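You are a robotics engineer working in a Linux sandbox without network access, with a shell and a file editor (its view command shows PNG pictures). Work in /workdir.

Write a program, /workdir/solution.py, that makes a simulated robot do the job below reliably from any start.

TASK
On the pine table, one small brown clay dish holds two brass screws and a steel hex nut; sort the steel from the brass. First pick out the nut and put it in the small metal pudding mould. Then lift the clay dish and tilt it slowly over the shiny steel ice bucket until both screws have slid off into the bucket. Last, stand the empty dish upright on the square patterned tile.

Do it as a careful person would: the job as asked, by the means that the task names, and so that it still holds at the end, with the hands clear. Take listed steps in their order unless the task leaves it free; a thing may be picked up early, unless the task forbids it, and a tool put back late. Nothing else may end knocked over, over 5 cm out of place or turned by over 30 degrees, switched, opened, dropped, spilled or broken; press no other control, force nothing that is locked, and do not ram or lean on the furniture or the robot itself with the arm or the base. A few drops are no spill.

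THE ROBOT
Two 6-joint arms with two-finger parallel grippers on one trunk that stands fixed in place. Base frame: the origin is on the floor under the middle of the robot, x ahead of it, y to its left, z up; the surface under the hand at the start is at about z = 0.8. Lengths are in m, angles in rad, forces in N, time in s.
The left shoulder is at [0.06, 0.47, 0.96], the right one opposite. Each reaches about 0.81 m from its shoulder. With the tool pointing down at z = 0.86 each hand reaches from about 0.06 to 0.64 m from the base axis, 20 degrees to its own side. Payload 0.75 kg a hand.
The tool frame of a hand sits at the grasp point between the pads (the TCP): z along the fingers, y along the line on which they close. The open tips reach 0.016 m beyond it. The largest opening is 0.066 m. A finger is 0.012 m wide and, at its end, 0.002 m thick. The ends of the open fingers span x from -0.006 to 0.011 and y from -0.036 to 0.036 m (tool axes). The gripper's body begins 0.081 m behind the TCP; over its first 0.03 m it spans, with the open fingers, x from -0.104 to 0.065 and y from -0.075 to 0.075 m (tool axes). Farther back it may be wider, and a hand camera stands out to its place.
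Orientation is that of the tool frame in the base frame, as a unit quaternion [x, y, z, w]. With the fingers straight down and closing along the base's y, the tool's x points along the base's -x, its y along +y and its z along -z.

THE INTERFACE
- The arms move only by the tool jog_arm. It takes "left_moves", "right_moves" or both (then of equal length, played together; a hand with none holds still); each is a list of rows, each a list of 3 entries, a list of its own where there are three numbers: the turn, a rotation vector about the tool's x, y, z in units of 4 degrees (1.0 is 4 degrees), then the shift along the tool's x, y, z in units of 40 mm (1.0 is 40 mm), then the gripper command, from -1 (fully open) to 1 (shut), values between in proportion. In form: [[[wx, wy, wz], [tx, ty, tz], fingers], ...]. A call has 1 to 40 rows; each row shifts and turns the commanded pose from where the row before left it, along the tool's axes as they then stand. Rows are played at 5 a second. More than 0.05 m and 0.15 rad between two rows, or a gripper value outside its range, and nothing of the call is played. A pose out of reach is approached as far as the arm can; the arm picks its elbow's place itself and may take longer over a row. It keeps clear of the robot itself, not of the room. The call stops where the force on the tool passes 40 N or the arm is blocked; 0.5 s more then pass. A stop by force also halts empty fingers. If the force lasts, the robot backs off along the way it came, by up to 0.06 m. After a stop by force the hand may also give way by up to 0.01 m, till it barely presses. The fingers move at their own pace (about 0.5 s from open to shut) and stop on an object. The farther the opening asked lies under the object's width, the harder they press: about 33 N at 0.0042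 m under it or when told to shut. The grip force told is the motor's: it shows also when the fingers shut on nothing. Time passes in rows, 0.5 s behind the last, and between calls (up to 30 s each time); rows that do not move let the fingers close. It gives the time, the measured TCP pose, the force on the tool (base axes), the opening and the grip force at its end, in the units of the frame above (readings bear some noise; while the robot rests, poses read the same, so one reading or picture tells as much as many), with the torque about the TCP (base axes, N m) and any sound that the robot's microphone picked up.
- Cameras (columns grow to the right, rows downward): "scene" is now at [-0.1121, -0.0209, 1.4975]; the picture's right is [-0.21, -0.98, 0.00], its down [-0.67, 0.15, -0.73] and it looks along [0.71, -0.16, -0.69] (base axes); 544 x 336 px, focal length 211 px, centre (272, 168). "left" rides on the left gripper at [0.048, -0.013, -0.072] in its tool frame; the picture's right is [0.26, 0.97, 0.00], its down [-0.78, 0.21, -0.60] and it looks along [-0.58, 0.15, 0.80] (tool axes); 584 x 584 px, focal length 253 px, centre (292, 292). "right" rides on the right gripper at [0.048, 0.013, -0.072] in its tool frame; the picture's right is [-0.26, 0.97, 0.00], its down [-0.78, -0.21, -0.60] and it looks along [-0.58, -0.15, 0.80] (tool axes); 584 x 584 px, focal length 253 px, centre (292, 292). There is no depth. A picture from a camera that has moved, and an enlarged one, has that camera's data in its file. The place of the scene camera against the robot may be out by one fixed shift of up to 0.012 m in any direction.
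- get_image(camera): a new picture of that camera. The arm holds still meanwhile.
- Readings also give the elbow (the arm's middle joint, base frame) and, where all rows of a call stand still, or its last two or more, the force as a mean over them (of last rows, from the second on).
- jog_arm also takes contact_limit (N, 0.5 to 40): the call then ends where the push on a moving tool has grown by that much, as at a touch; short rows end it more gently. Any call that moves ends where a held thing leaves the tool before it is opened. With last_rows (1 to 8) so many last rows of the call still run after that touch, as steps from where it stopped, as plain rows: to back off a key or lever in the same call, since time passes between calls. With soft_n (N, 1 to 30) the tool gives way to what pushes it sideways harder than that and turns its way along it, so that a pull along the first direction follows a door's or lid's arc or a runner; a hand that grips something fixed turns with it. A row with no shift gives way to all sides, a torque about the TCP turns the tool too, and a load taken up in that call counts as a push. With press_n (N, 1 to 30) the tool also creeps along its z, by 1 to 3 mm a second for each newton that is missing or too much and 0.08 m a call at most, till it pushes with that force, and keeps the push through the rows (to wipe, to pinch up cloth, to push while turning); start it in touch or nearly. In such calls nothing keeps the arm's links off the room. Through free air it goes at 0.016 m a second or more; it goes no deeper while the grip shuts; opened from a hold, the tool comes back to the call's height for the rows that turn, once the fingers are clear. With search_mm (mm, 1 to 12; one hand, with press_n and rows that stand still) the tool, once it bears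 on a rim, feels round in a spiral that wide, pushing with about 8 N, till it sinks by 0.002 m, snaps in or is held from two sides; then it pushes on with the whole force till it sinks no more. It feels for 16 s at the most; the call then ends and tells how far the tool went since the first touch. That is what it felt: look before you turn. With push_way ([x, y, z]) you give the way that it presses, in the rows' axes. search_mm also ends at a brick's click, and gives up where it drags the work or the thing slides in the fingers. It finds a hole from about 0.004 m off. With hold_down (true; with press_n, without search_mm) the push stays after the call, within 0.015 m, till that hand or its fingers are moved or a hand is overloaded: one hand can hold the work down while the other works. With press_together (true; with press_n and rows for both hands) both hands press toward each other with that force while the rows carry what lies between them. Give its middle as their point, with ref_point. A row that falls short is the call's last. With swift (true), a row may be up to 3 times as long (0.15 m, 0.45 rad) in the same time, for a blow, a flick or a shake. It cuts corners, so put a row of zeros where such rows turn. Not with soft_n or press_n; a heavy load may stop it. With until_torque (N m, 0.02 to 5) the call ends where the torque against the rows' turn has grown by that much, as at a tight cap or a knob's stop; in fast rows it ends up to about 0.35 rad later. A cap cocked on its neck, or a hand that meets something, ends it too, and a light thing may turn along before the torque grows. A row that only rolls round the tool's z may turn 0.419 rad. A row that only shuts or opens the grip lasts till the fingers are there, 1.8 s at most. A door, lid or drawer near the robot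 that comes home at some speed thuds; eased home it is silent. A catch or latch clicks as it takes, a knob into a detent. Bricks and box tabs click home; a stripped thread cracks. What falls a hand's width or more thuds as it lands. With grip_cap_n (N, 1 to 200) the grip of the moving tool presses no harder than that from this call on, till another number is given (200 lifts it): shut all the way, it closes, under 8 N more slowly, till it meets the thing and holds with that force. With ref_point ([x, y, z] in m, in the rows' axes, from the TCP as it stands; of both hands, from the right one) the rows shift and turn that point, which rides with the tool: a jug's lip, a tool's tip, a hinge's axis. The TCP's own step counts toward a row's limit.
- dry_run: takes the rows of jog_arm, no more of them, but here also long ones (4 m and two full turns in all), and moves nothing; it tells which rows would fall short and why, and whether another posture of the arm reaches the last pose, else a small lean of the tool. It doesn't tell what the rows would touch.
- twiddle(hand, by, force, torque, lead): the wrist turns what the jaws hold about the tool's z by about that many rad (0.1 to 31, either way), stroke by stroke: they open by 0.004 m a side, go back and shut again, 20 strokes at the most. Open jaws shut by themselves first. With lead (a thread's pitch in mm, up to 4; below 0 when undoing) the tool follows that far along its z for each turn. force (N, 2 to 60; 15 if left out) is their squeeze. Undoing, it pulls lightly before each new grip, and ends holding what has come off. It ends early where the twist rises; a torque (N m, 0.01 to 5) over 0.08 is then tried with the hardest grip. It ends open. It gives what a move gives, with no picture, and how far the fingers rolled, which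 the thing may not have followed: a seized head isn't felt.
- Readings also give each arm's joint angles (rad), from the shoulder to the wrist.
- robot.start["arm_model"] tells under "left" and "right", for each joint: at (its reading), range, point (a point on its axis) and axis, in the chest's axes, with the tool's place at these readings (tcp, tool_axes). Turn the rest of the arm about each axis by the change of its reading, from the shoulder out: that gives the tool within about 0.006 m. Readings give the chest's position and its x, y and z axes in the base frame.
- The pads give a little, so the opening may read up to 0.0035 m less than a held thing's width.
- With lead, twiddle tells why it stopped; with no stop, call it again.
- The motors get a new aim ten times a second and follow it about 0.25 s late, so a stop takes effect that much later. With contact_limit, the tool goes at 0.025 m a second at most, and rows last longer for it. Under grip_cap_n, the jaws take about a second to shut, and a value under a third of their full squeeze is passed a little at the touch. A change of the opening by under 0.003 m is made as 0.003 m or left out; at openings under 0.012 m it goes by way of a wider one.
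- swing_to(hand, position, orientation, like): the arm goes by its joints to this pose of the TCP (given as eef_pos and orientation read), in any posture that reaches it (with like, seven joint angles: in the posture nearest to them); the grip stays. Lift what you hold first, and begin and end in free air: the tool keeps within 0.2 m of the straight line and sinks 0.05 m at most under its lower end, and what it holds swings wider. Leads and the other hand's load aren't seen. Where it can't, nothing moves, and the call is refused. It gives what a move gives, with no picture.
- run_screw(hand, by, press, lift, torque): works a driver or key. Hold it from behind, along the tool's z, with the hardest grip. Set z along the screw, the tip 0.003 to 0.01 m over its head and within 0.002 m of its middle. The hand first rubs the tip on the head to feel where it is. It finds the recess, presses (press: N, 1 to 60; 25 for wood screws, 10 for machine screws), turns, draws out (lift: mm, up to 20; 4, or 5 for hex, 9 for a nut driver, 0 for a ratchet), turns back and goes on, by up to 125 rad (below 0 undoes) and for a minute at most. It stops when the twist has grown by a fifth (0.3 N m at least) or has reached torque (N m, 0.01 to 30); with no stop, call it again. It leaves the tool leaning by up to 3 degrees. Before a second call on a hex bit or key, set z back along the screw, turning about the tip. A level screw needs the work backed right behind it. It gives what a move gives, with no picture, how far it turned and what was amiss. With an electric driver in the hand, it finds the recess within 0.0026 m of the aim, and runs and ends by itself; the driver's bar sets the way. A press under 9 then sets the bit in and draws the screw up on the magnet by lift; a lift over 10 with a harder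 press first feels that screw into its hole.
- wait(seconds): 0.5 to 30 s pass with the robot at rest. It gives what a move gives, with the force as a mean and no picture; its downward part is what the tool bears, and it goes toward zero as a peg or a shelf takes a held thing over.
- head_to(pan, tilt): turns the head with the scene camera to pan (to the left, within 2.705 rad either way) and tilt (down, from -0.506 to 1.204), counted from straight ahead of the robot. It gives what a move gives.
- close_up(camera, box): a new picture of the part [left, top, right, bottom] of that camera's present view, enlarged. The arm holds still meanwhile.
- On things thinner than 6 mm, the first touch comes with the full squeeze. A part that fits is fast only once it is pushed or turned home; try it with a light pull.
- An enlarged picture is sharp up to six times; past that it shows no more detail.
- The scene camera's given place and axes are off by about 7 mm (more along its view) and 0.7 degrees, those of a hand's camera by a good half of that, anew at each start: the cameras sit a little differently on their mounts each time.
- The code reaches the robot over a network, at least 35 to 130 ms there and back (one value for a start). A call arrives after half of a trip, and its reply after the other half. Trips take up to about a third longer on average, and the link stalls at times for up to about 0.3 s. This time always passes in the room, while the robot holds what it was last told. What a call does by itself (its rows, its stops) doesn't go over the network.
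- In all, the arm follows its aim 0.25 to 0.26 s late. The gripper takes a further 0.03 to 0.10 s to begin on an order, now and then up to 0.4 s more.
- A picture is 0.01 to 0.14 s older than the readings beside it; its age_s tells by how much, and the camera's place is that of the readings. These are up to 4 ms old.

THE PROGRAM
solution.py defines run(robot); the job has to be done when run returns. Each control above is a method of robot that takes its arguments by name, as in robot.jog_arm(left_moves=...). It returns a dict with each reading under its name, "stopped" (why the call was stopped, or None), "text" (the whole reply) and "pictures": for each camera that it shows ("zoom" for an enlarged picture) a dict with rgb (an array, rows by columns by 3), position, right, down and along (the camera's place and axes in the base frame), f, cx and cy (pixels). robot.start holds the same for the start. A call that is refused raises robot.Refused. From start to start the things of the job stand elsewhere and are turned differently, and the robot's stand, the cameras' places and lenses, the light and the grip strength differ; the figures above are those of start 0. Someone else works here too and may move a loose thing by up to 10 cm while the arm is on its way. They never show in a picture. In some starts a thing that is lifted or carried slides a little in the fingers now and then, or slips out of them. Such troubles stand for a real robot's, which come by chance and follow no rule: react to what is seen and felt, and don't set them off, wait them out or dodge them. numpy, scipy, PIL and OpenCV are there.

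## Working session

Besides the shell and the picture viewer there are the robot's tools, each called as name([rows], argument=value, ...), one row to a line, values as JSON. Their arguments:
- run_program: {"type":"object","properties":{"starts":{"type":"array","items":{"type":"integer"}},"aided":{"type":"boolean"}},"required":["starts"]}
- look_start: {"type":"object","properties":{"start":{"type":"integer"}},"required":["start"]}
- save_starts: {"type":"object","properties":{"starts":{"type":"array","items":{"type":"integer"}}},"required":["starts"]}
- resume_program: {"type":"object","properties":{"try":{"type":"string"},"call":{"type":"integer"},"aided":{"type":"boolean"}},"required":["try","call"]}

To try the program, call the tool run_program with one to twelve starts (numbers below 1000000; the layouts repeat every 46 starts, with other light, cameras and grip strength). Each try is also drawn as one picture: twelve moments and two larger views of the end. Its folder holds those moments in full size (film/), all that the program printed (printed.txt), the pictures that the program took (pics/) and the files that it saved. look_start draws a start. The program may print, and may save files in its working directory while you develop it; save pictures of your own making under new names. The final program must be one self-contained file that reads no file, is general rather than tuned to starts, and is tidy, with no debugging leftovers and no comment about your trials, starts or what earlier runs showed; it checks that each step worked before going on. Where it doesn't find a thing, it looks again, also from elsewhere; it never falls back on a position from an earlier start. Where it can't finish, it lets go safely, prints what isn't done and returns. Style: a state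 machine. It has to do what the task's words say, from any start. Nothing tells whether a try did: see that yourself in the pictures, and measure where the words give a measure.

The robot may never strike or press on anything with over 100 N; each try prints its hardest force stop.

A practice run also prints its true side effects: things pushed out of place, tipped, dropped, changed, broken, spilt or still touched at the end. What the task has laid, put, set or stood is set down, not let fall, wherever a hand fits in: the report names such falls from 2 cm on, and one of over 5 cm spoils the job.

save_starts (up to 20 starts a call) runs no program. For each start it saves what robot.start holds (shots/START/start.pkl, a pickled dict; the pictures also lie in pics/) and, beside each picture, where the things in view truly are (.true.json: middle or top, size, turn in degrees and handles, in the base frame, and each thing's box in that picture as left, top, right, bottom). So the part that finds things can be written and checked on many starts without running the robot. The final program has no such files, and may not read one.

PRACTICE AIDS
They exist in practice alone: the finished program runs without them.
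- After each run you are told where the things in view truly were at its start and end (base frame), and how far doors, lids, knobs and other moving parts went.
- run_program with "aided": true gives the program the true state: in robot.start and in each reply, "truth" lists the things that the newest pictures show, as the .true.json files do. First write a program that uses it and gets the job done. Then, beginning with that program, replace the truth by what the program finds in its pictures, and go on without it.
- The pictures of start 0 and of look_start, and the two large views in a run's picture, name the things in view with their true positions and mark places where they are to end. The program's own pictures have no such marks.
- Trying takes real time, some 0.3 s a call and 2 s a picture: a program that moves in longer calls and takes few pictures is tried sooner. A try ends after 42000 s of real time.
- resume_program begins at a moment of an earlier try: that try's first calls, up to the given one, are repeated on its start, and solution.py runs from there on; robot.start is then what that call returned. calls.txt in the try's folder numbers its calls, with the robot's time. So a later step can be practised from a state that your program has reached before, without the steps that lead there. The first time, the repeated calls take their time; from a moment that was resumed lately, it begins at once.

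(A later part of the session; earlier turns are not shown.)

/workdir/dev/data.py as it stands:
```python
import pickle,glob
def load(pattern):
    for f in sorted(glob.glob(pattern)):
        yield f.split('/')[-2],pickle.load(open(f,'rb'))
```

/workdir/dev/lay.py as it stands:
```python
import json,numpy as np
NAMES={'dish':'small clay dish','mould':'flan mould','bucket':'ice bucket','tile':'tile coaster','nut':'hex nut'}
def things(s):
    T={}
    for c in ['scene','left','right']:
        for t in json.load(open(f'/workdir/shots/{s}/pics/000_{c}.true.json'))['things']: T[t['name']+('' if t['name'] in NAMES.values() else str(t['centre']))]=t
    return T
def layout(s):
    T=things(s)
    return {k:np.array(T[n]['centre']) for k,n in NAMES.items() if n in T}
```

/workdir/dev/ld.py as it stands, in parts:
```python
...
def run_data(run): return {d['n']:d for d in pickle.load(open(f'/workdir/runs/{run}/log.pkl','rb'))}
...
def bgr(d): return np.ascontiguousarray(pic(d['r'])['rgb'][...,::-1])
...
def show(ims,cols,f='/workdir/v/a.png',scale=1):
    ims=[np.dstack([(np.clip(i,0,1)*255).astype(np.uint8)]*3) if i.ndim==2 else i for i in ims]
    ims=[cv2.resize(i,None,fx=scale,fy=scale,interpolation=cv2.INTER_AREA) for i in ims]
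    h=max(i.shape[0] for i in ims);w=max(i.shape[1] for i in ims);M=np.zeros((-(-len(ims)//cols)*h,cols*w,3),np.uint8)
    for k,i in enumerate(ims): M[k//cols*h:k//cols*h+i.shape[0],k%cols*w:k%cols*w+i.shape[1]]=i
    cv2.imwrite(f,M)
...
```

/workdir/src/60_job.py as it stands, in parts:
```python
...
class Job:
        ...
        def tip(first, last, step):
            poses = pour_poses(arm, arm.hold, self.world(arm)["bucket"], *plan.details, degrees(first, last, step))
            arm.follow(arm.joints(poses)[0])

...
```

run_program(starts=[2,3,5,6,9,10,12,16,17,18,19,21], aided=true)

```text
start 2: the program ran to its end; ended at 211 s after 177 calls; force stops 0; side effects: none; picture: runs/018_start2/film.png
truly, at the start (base frame, m): hex nut middle [0.531, -0.077, 0.81], turned 93.0 degrees; flan mould middle [0.38, 0.095, 0.824], turned -55.0 degrees; small clay dish middle [0.52, -0.077, 0.817], turned 90.0 degrees; ice bucket middle [0.56, 0.093, 0.859], turned 90.0 degrees; brass screw middle [0.519, -0.097, 0.81], turned 96.0 degrees; tile coaster middle [0.492, -0.223, 0.804], turned -91.0 degrees
truly, at the end (base frame, m): flan mould middle [0.378, 0.093, 0.824], turned -54.0 degrees; small clay dish middle [0.49, -0.217, 0.825], turned 3.0 degrees; ice bucket middle [0.56, 0.093, 0.859], turned 90.0 degrees; tile coaster middle [0.492, -0.223, 0.804], turned -91.0 degrees

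start 3: the program ran to its end; ended at 179 s after 141 calls; force stops 0; side effects: none; picture: runs/018_start3/film.png
truly, at the start (base frame, m): hex nut middle [0.47, 0.06, 0.81], turned 93.0 degrees; flan mould middle [0.352, 0.351, 0.824], turned -121.0 degrees; small clay dish middle [0.459, 0.06, 0.817], turned 90.0 degrees; ice bucket middle [0.499, 0.23, 0.859], turned 90.0 degrees; brass screw middle [0.451, 0.083, 0.81], turned 89.0 degrees; tile coaster middle [0.418, -0.206, 0.804], turned -166.0 degrees
truly, at the end (base frame, m): hex nut middle [0.348, 0.346, 0.808], turned 99.0 degrees; flan mould middle [0.352, 0.35, 0.824], turned -120.0 degrees; small clay dish middle [0.418, -0.203, 0.825], turned -71.0 degrees; ice bucket middle [0.499, 0.23, 0.859], turned 90.0 degrees; tile coaster middle [0.418, -0.206, 0.804], turned -166.0 degrees

start 5: the program ran to its end; ended at 191 s after 144 calls; force stops 0; side effects: none; picture: runs/018_start5/film.png
truly, at the start (base frame, m): hex nut middle [0.531, 0.086, 0.81], turned 93.0 degrees; flan mould middle [0.34, 0.225, 0.824], turned -163.0 degrees; small clay dish middle [0.52, 0.086, 0.817], turned 90.0 degrees; ice bucket middle [0.567, 0.37, 0.859], turned 88.0 degrees; brass screw middle [0.512, 0.109, 0.81], turned 89.0 degrees; tile coaster middle [0.455, -0.113, 0.804], turned -45.0 degrees
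truly, at the end (base frame, m): hex nut middle [0.34, 0.233, 0.808], turned 9.0 degrees; flan mould middle [0.34, 0.224, 0.824], turned -162.0 degrees; small clay dish middle [0.455, -0.114, 0.825], turned -3.0 degrees; ice bucket middle [0.567, 0.37, 0.859], turned 87.0 degrees; tile coaster middle [0.455, -0.113, 0.804], turned -45.0 degrees
truly, parts that move: almond cracker lever turns from 0 (shut) to 80 (open) degrees: -0 at the start, -0 to -0 on the way, -0 at the end

start 6: the program ran to its end; ended at 180 s after 152 calls; force stops 0; side effects: none; picture: runs/018_start6/film.png
truly, at the start (base frame, m): hex nut middle [0.477, -0.09, 0.81], turned 93.0 degrees; flan mould middle [0.342, 0.111, 0.824], turned -113.0 degrees; small clay dish middle [0.466, -0.09, 0.817], turned 90.0 degrees; ice bucket middle [0.506, 0.08, 0.859], turned 90.0 degrees; brass screw middle [0.458, -0.067, 0.81], turned 89.0 degrees; brass screw middle [0.465, -0.11, 0.81], turned 96.0 degrees; tile coaster middle [0.444, -0.215, 0.804], turned 177.0 degrees
truly, at the end (base frame, m): flan mould middle [0.34, 0.109, 0.824], turned -112.0 degrees; small clay dish middle [0.443, -0.214, 0.825], turned 51.0 degrees; ice bucket middle [0.506, 0.08, 0.859], turned 90.0 degrees; tile coaster middle [0.444, -0.215, 0.804], turned 178.0 degrees

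start 9: the program ran to its end; ended at 669 s after 527 calls; force stops 10, the hardest at 47 N; side effects: flan mould was pushed out of place; kernel dish is still touched; picture: runs/018_start9/film.png
truly, at the start (base frame, m): hex nut middle [0.531, 0.016, 0.81], turned 93.0 degrees; flan mould middle [0.4, 0.151, 0.824], turned -81.0 degrees; small clay dish middle [0.52, 0.016, 0.817], turned 90.0 degrees; ice bucket middle [0.559, 0.204, 0.859], turned 82.0 degrees; brass screw middle [0.512, 0.039, 0.81], turned 89.0 degrees; brass screw middle [0.519, -0.004, 0.81], turned 96.0 degrees; tile coaster middle [0.524, -0.172, 0.804], turned 7.0 degrees
truly, at the end (base frame, m): flan mould middle [0.615, 0.499, 0.841], turned 44.0 degrees; small clay dish middle [0.618, 0.658, 0.983], turned 152.0 degrees; ice bucket middle [0.559, 0.204, 0.859], turned 82.0 degrees; tile coaster middle [0.524, -0.172, 0.804], turned 7.0 degrees; juice tumbler middle [0.615, 0.6, 0.83], turned -90.0 degrees; juice tumbler middle [0.615, 0.499, 0.83], turned -91.0 degrees; orange half middle [0.735, 0.68, 0.825], turned -84.0 degrees; orange half middle [0.735, 0.76, 0.825], turned -86.0 degrees; blue and white plate middle [0.775, 0.72, 0.812], turned -90.0 degrees; orange half middle [0.815, 0.68, 0.825], turned -100.0 degrees; orange half middle [0.815, 0.76, 0.825], turned -101.0 degrees; almond dish middle [0.715, 0.336, 0.817], turned -90.0 degrees; citrus press lever middle [0.939, 0.46, 1.137], turned to -0.0 degrees (shut 0.0, open 80.0); wooden pestle middle [0.602, -0.521, 0.818], turned -90.0 degrees
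truly, parts that move: citrus press lever turns from 0 (shut) to 80 (open) degrees: -0 at the start, -0 to -0 on the way, -0 at the end
Not done: the dish is not on the tile; the dish is still held
Setbacks: the fingers do not get down beside the dish's wall; the mould is not to be found; the left arm is blocked; the mould is not to be found; the left arm is blocked; the left camera does not find the nut; the left camera does not find the nut; the mould is not where it was; the mould is not to be found; the mould is not to be found; the mould is not to be found; the mould is not to be found; the mould is not to be found; the mould is not to be found; the mould is not to be found; the mould is not to be found; the mould is not to be found
["the fingers do not get down beside the dish's wall", 'the mould is not to be found', 'the left arm is blocked', 'the mould is not to be found', 'the left arm is blocked', 'the left camera does not find the nut', 'the left camera does not find the nut', 'the mould is not where it was', 'the mould is not to be found', 'the mould is not to be found', 'the mould is not to be found', 'the mould is not to be found', 'the mould is not to be found', 'the mould is not to be found', 'the mould is not to be found', 'the mould is not to be found', 'the mould is not to be found']

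start 10: the program ran to its end; ended at 378 s after 306 calls; force stops 0; side effects: none; picture: runs/018_start10/film.png
truly, at the start (base frame, m): flan mould middle [0.385, 0.245, 0.824], turned -110.0 degrees; small clay dish middle [0.52, 0.104, 0.817], turned 90.0 degrees; ice bucket middle [0.556, 0.319, 0.859], turned -82.0 degrees; tile coaster middle [0.455, -0.023, 0.804], turned -99.0 degrees
truly, at the end (base frame, m): hex nut middle [0.391, 0.252, 0.808], turned -35.0 degrees; flan mould middle [0.389, 0.243, 0.824], turned -111.0 degrees; small clay dish middle [0.495, 0.101, 0.817], turned 112.0 degrees; ice bucket middle [0.556, 0.319, 0.859], turned -82.0 degrees; brass screw middle [0.502, 0.12, 0.81], turned 91.0 degrees; brass screw middle [0.53, 0.094, 0.809], turned 78.0 degrees; tile coaster middle [0.455, -0.023, 0.804], turned -99.0 degrees
Not done: the screws are not in the bucket; the dish is not on the tile
Setbacks: the dish slipped from the fingers; the bucket is not where it was; the bucket is not where it was; the bucket is not where it was; the bucket is not where it was; the bucket is not where it was; the bucket is not where it was; the bucket is not where it was; the bucket is not where it was; the bucket is not where it was; the bucket is not where it was; the bucket is not where it was; the bucket is not where it was; the bucket is not where it was
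['the dish slipped from the fingers', 'the bucket is not where it was', 'the bucket is not where it was', 'the bucket is not where it was', 'the bucket is not where it was', 'the bucket is not where it was', 'the bucket is not where it was', 'the bucket is not where it was', 'the bucket is not where it was', 'the bucket is not where it was', 'the bucket is not where it was', 'the bucket is not where it was', 'the bucket is not where it was', 'the bucket is not where it was']

start 12: the program ran to its end; ended at 182 s after 148 calls; force stops 0; side effects: none; picture: runs/018_start12/film.png
truly, at the start (base frame, m): hex nut middle [0.494, 0.01, 0.81], turned 93.0 degrees; flan mould middle [0.367, 0.209, 0.824], turned 84.0 degrees; small clay dish middle [0.483, 0.01, 0.817], turned 90.0 degrees; ice bucket middle [0.523, 0.18, 0.859], turned 90.0 degrees; brass screw middle [0.482, -0.01, 0.81], turned 96.0 degrees; tile coaster middle [0.391, -0.185, 0.804], turned -15.0 degrees
truly, at the end (base frame, m): flan mould middle [0.365, 0.205, 0.824], turned 88.0 degrees; small clay dish middle [0.387, -0.184, 0.825], turned -7.0 degrees; ice bucket middle [0.523, 0.18, 0.859], turned 90.0 degrees; tile coaster middle [0.391, -0.185, 0.804], turned -15.0 degrees

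start 16: the program ran to its end; ended at 197 s after 170 calls; force stops 0; side effects: none; picture: runs/018_start16/film.png
truly, at the start (base frame, m): hex nut middle [0.531, -0.056, 0.81], turned 93.0 degrees; flan mould middle [0.392, 0.243, 0.824], turned 79.0 degrees; small clay dish middle [0.52, -0.057, 0.817], turned 90.0 degrees; ice bucket middle [0.56, 0.113, 0.859], turned 90.0 degrees; brass screw middle [0.512, -0.034, 0.81], turned 89.0 degrees; brass screw middle [0.519, -0.077, 0.81], turned 96.0 degrees; tile coaster middle [0.544, -0.234, 0.804], turned -142.0 degrees
truly, at the end (base frame, m): flan mould middle [0.392, 0.243, 0.824], turned 79.0 degrees; small clay dish middle [0.549, -0.233, 0.825], turned 73.0 degrees; ice bucket middle [0.56, 0.113, 0.859], turned 90.0 degrees; tile coaster middle [0.544, -0.234, 0.804], turned -142.0 degrees

start 17: the program ran to its end; ended at 411 s after 334 calls; force stops 1, the hardest at 40 N; side effects: flan mould tipped; flan mould was pushed out of place; picture: runs/018_start17/film.png
truly, at the start (base frame, m): hex nut middle [0.531, -0.02, 0.81], turned 93.0 degrees; flan mould middle [0.388, 0.147, 0.824], turned 133.0 degrees; small clay dish middle [0.52, -0.02, 0.817], turned 90.0 degrees; ice bucket middle [0.56, 0.15, 0.859], turned 90.0 degrees; brass screw middle [0.512, 0.003, 0.81], turned 89.0 degrees; brass screw middle [0.519, -0.04, 0.81], turned 96.0 degrees; tile coaster middle [0.503, -0.294, 0.804], turned 94.0 degrees
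truly, at the end (base frame, m): hex nut middle [0.405, -0.027, 0.808], turned 117.0 degrees; flan mould middle [0.418, -0.031, 0.83], turned 85.0 degrees; small clay dish middle [0.54, -0.019, 0.817], turned 92.0 degrees; ice bucket middle [0.56, 0.15, 0.859], turned 90.0 degrees; brass screw middle [0.531, 0.003, 0.81], turned 91.0 degrees; brass screw middle [0.54, -0.04, 0.81], turned 98.0 degrees; tile coaster middle [0.503, -0.294, 0.804], turned 94.0 degrees
Not done: the screws are not in the bucket; the dish is not on the tile
Setbacks: the mould is not to be found; the mould is not to be found; the mould is not to be found; the mould is not to be found; the mould is not to be found; the mould is not to be found; the mould is not to be found; the mould is not to be found; the mould is not to be found; the mould is not to be found; the mould is not to be found; the mould is not to be found; the fingers do not get down beside the dish's wall; the mould is not to be found
['the mould is not to be found', 'the mould is not to be found', 'the mould is not to be found', 'the mould is not to be found', 'the mould is not to be found', 'the mould is not to be found', 'the mould is not to be found', 'the mould is not to be found', 'the mould is not to be found', 'the mould is not to be found', 'the mould is not to be found', 'the mould is not to be found', "the fingers do not get down beside the dish's wall", 'the mould is not to be found']

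start 18: the program ran to its end; ended at 303 s after 264 calls; force stops 0; side effects: flan mould was pushed out of place; flan mould was dropped, not set down; picture: runs/018_start18/film.png
truly, at the start (base frame, m): hex nut middle [0.531, 0.041, 0.81], turned 93.0 degrees; flan mould middle [0.354, 0.134, 0.824], turned -108.0 degrees; small clay dish middle [0.52, 0.041, 0.817], turned 90.0 degrees; ice bucket middle [0.56, 0.211, 0.859], turned 90.0 degrees; brass screw middle [0.512, 0.064, 0.81], turned 89.0 degrees; tile coaster middle [0.378, -0.099, 0.804], turned 76.0 degrees
truly, at the end (base frame, m): hex nut middle [0.463, 0.188, 0.813], turned -119.0 degrees; flan mould middle [0.479, 0.182, 0.824], turned -95.0 degrees; small clay dish middle [0.52, 0.041, 0.817], turned 90.0 degrees; ice bucket middle [0.56, 0.211, 0.859], turned 90.0 degrees; brass screw middle [0.512, 0.064, 0.81], turned 89.0 degrees; brass screw middle [0.505, 0.009, 0.81], turned 164.0 degrees; tile coaster middle [0.378, -0.099, 0.804], turned 76.0 degrees
Not done: the nut is not in the mould; the screws are not in the bucket; the dish is not on the tile
Setbacks: the bucket is not where it was; the mould is not to be found; the mould is not to be found; the mould is not to be found; the mould is not to be found; the mould is not to be found; the mould is not to be found; the mould is not to be found; the mould is not to be found; the mould is not to be found; the nut or the mould is out of reach; the nut or the mould is out of reach; the nut or the mould is out of reach; the nut or the mould is out of reach
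['the bucket is not where it was', 'the mould is not to be found', 'the mould is not to be found', 'the mould is not to be found', 'the mould is not to be found', 'the mould is not to be found', 'the mould is not to be found', 'the mould is not to be found', 'the mould is not to be found', 'the mould is not to be found', 'the nut or the mould is out of reach', 'the nut or the mould is out of reach', 'the nut or the mould is out of reach', 'the nut or the mould is out of reach']

start 19: the program ran to its end; ended at 178 s after 146 calls; force stops 0; side effects: none; picture: runs/018_start19/film.png
truly, at the start (base frame, m): hex nut middle [0.531, 0.011, 0.81], turned 93.0 degrees; flan mould middle [0.419, 0.242, 0.824], turned 50.0 degrees; small clay dish middle [0.52, 0.011, 0.817], turned 90.0 degrees; ice bucket middle [0.56, 0.181, 0.859], turned 90.0 degrees; brass screw middle [0.519, -0.009, 0.81], turned 96.0 degrees; tile coaster middle [0.42, -0.164, 0.804], turned -60.0 degrees
truly, at the end (base frame, m): hex nut middle [0.417, 0.241, 0.808], turned 118.0 degrees; flan mould middle [0.42, 0.244, 0.824], turned 49.0 degrees; small clay dish middle [0.419, -0.162, 0.825], turned 3.0 degrees; ice bucket middle [0.56, 0.181, 0.859], turned 90.0 degrees; brass screw middle [0.578, 0.203, 0.807], turned -29.0 degrees; tile coaster middle [0.42, -0.164, 0.804], turned -60.0 degrees

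start 21: the program ran to its end; ended at 431 s after 343 calls; force stops 4, the hardest at 40 N; side effects: flan mould tipped; flan mould was pushed out of place; picture: runs/018_start21/film.png
truly, at the start (base frame, m): flan mould middle [0.386, 0.143, 0.824], turned -95.0 degrees; small clay dish middle [0.52, 0.068, 0.817], turned 90.0 degrees; ice bucket middle [0.56, 0.238, 0.859], turned 90.0 degrees; tile coaster middle [0.493, -0.119, 0.804], turned -72.0 degrees
truly, at the end (base frame, m): hex nut middle [0.501, 0.095, 0.813], turned 45.0 degrees; flan mould middle [0.501, 0.101, 0.83], turned 26.0 degrees; small clay dish middle [0.502, -0.12, 0.825], turned 71.0 degrees; ice bucket middle [0.56, 0.238, 0.859], turned 90.0 degrees; tile coaster middle [0.493, -0.119, 0.804], turned -72.0 degrees; wooden pestle middle [0.602, -0.471, 0.818], turned -90.0 degrees
truly, parts that move: olive pitter lever turns from 0 (shut) to 80 (open) degrees: -0 at the start, -0 to -0 on the way, -0 at the end
["the fingers do not get down beside the dish's wall", "the fingers do not get down beside the dish's wall", "the fingers do not get down beside the dish's wall", "the fingers do not get down beside the dish's wall"]
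```

```bash
cd /workdir && for s in 17 18 21 9; do echo == $s; awk '/^PUT_PART/{c++} c>=1' runs/018_start$s/log.txt | grep -v "^  seen\|look#\|resembl" | head -14 | sed -E 's/ [BST]\([^)]*\)//g' | cut -c1-150; done; python - <<'E'
exec(open('dev/ld.py').read())
ims=[]
for run in ['018_start17','018_start18','018_start21','018_start9']:
    D=run_data(run);ns=[n for n,d in D.items() if d['state']=='put_part' and d['cam']!='scene'];first=[n for n in ns if n<ns[0]+20];print(run,first)
    ims+=[bgr(D[n])[:400] for n in first[-2:]]
show(ims[0::2]+ims[1::2],4,scale=0.58)
E
```

```text
== 17
PUT_PART #33 t=36 left
  sight#39 mould off [18.8 13.6  2.3] lean [ 3.3 -0.1] [0.89 0.89 0.89 0.89]
  sight#41 mould off [14.7 10.9  0.8] lean [ 4.8 -1. ] [1. 1. 1. 1.]
  glide#44 miss [-0.  -0.6  0.2] F [2.6, -1.4, 6.8]
  gap#45 0.024 -> 0.0168 0.1 tip [0.395 0.156 0.809]
  sight#47 mould off [14.7 10.9 70.3] lean [ 5.2 -0.2] [0.25 0.99 0.99 0.99]
    holds_nut True 569 1.27
SURVEY #47 t=59 left
  !! SETBACK in find_things : the mould is not to be found
RECOVER #65 t=85 left
SURVEY #66 t=87 left
  !! SETBACK in find_things : the mould is not to be found
RECOVER #83 t=107 left
SURVEY #84 t=108 left
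== 18
PUT_PART #28 t=30 left
  !! SETBACK in put_part : the bucket is not where it was
RECOVER #32 t=33 left
SURVEY #33 t=35 left
  true N(0.481,0.582,0.973 t36) M(0.354,0.134,0.824 t0) D(0.520,0.041,0.817 t0)
CHOOSE_WAY #39 t=39 left
  plan put_part left cost 1.6 tilt 0 stretch 0.448
PUT_PART #39 t=39 left
  sight#45 mould off [10.6  6.1  5.4] lean [-2.7  1.8] [0.93 0.93 0.93 0.93]
  sight#48 mould off [9.4 5.2 2.7] lean [-2.5  0.9] [1. 1. 1. 1.]
  glide#50 miss [ 0.4 -0.7  1. ] F [1.8, -1.7, 5.2]
  gap#51 0.023 -> 0.0196 0.1 tip [0.351 0.129 0.812]
  sight#53 mould off [ 9.4  5.2 75.6] lean [-1.8  2.2] [0.19 0.82 0.3  0.82]
    holds_nut True 877 1.36
== 21
PUT_PART #27 t=29 left
  sight#33 mould off [ -8.4 -26.    4.2] lean [-0.8  0.7] [0.89 0.89 0.89 0.89]
  sight#36 mould off [ -7.5 -24.5   0.8] lean [-1.4  0.4] [1. 1. 1. 1.]
  glide#38 miss [ 1.4 -1.4  1.4] F [2.1, -2.9, 7.3]
  gap#39 0.026 -> 0.0191 0.0 tip [0.386 0.139 0.81 ]
  sight#41 mould off [ -7.5 -24.5  69.5] lean [-0.   0.1] [0.25 1.   1.   1.  ]
    holds_nut True 772 0.87
SURVEY #41 t=51 left
  true N(0.296,0.469,1.145 t2) M(0.303,0.470,1.161 t2) D(0.520,0.067,0.817 t0)
    find_nut None [0.1]
CHOOSE_DISH_GRIP #62 t=77 left
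  plan pick_dish left cost 1.3 tilt 14 stretch 0.536
PICK_DISH #62 t=77 left
  gap#63 0.026 -> 0.0216 0.1 tip [0.3   0.469 1.149]
== 9
PUT_PART #46 t=53 left
  sight#52 mould off [-28.7  -5.6   1.7] lean [1.8 1. ] [0.91 0.91 0.91 0.91]
  sight#54 mould off [-29.5  -9.6  -0.2] lean [2.8 0.2] [1. 1. 1. 1.]
  glide#56 miss [-0.4 -0.6  3.3] F [5.2, -2.2, 11.5]
  gap#57 0.025 -> 0.0192 0.1 tip [0.404 0.157 0.811]
  sight#59 mould off [-29.5  -9.6  69. ] lean [3.8 1.2] [0.28 1.   0.33 1.  ]
    holds_nut True 808 0.82
SURVEY #59 t=76 left
  true N(0.294,0.469,1.146 t1) M(0.303,0.468,1.162 t1) D(0.520,0.016,0.817 t0)
    find_nut None [0.09]
CHOOSE_DISH_GRIP #80 t=103 left
  plan pick_dish left cost 2.4 tilt 23 stretch 0.558
PICK_DISH #80 t=103 left
  gap#81 0.026 -> 0.0205 0.0 tip [0.301 0.472 1.15 ]
018_start17 [39, 41, 47]
018_start18 [45, 48, 53]
018_start21 [33, 36, 41]
018_start9 [52, 54, 59]
```

View /workdir/v/a.png

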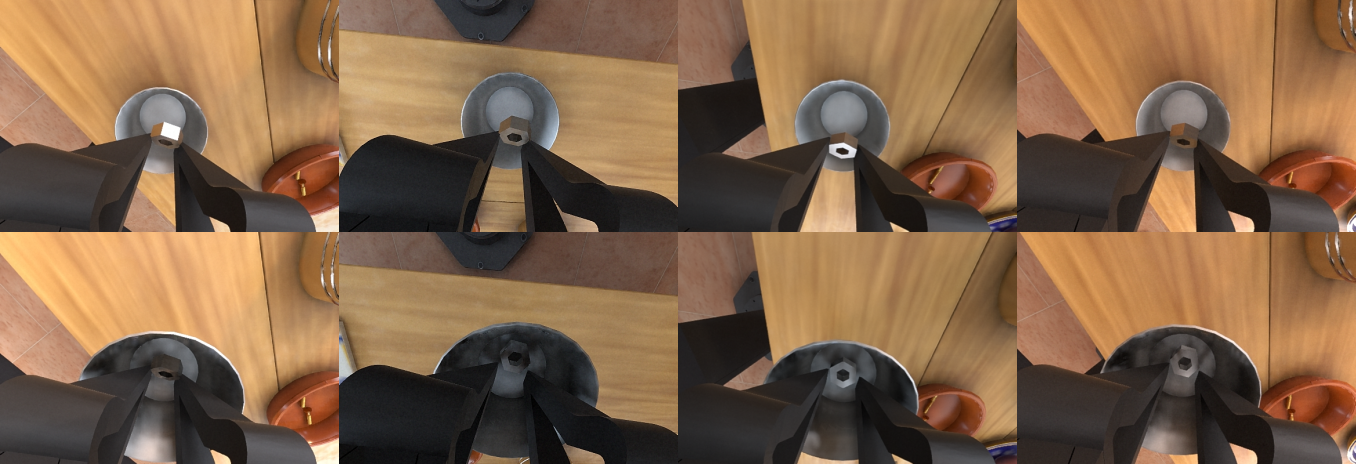

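```bash
cd /workdir && python - <<'E'
import re,glob,numpy as np
rows=[]
for f in sorted(glob.glob('runs/01[4568]*/log.txt')):
    t=open(f).read()
    for m in re.finditer(r'sight#\d+ mould off \[([^\]]*)\][^\n]*\n\s+glide#\d+ miss \[([^\]]*)\][^\n]*\n\s+gap#\d+ ([\d.]+) -> ([\d.]+) ([\d.]+) tip \[([^\]]*)\]\n\s+sight#\d+ mould off \[([^\]]*)\]',t):
        o=np.array(m[1].split(),float);tip=np.array(m[6].split(),float);o2=np.array(m[7].split(),float)
        rows.append((round((tip[2]-0.8)*1e3-o[2],1),float(m[3])*1e3,float(m[4])*1e3,*(o2-o).round(0)))
for r in sorted(rows): print('h %.0f ask %.0f got %.1f moved %.0f %.0f %.0f'%r,end=' | ')
E
```

```text
h 8 ask 24 got 16.8 moved 0 0 70 | h 8 ask 25 got 20.2 moved 1 -1 0 | h 9 ask 26 got 19.1 moved 0 0 69 | h 9 ask 23 got 19.6 moved 0 0 73 | h 10 ask 24 got 19.5 moved 1 -0 1 | h 10 ask 24 got 20.8 moved 3 -2 0 | h 11 ask 23 got 23.2 moved -1 1 0 | h 11 ask 25 got 19.2 moved 0 0 69 | h 11 ask 23 got 21.3 moved -4 1 0 | h 12 ask 24 got 21.2 moved -2 -1 0 | h 12 ask 24 got 21.8 moved -1 3 0 | h 12 ask 23 got 23.2 moved 1 2 0 | h 12 ask 24 got 17.5 moved -2 -1 0 | h 12 ask 23 got 20.3 moved -0 1 1 | h 13 ask 23 got 20.0 moved 0 -3 1 | h 13 ask 24 got 20.2 moved 1 0 1 | h 13 ask 25 got 19.4 moved -1 -4 1 | h 13 ask 24 got 20.2 moved 1 -2 1 | h 14 ask 23 got 23.4 moved -2 -4 1 | h 14 ask 24 got 23.5 moved 2 -3 1 | h 14 ask 23 got 23.1 moved -0 2 1 | h 15 ask 24 got 23.0 moved -3 -3 0 | h 16 ask 24 got 23.8 moved -2 -2 0 | h 17 ask 22 got 15.6 moved 1 2 0 | h 17 ask 23 got 21.4 moved -0 -2 1 | h 17 ask 24 got 23.5 moved -0 -0 2 | h 18 ask 23 got 23.1 moved -1 -1 1 | h 18 ask 24 got 22.9 moved -3 -2 1 | h 18 ask 24 got 23.5 moved -1 -1 2 | h 19 ask 24 got 22.0 moved -2 -4 -0 | h 20 ask 23 got 18.8 moved -2 -2 0 | 
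```

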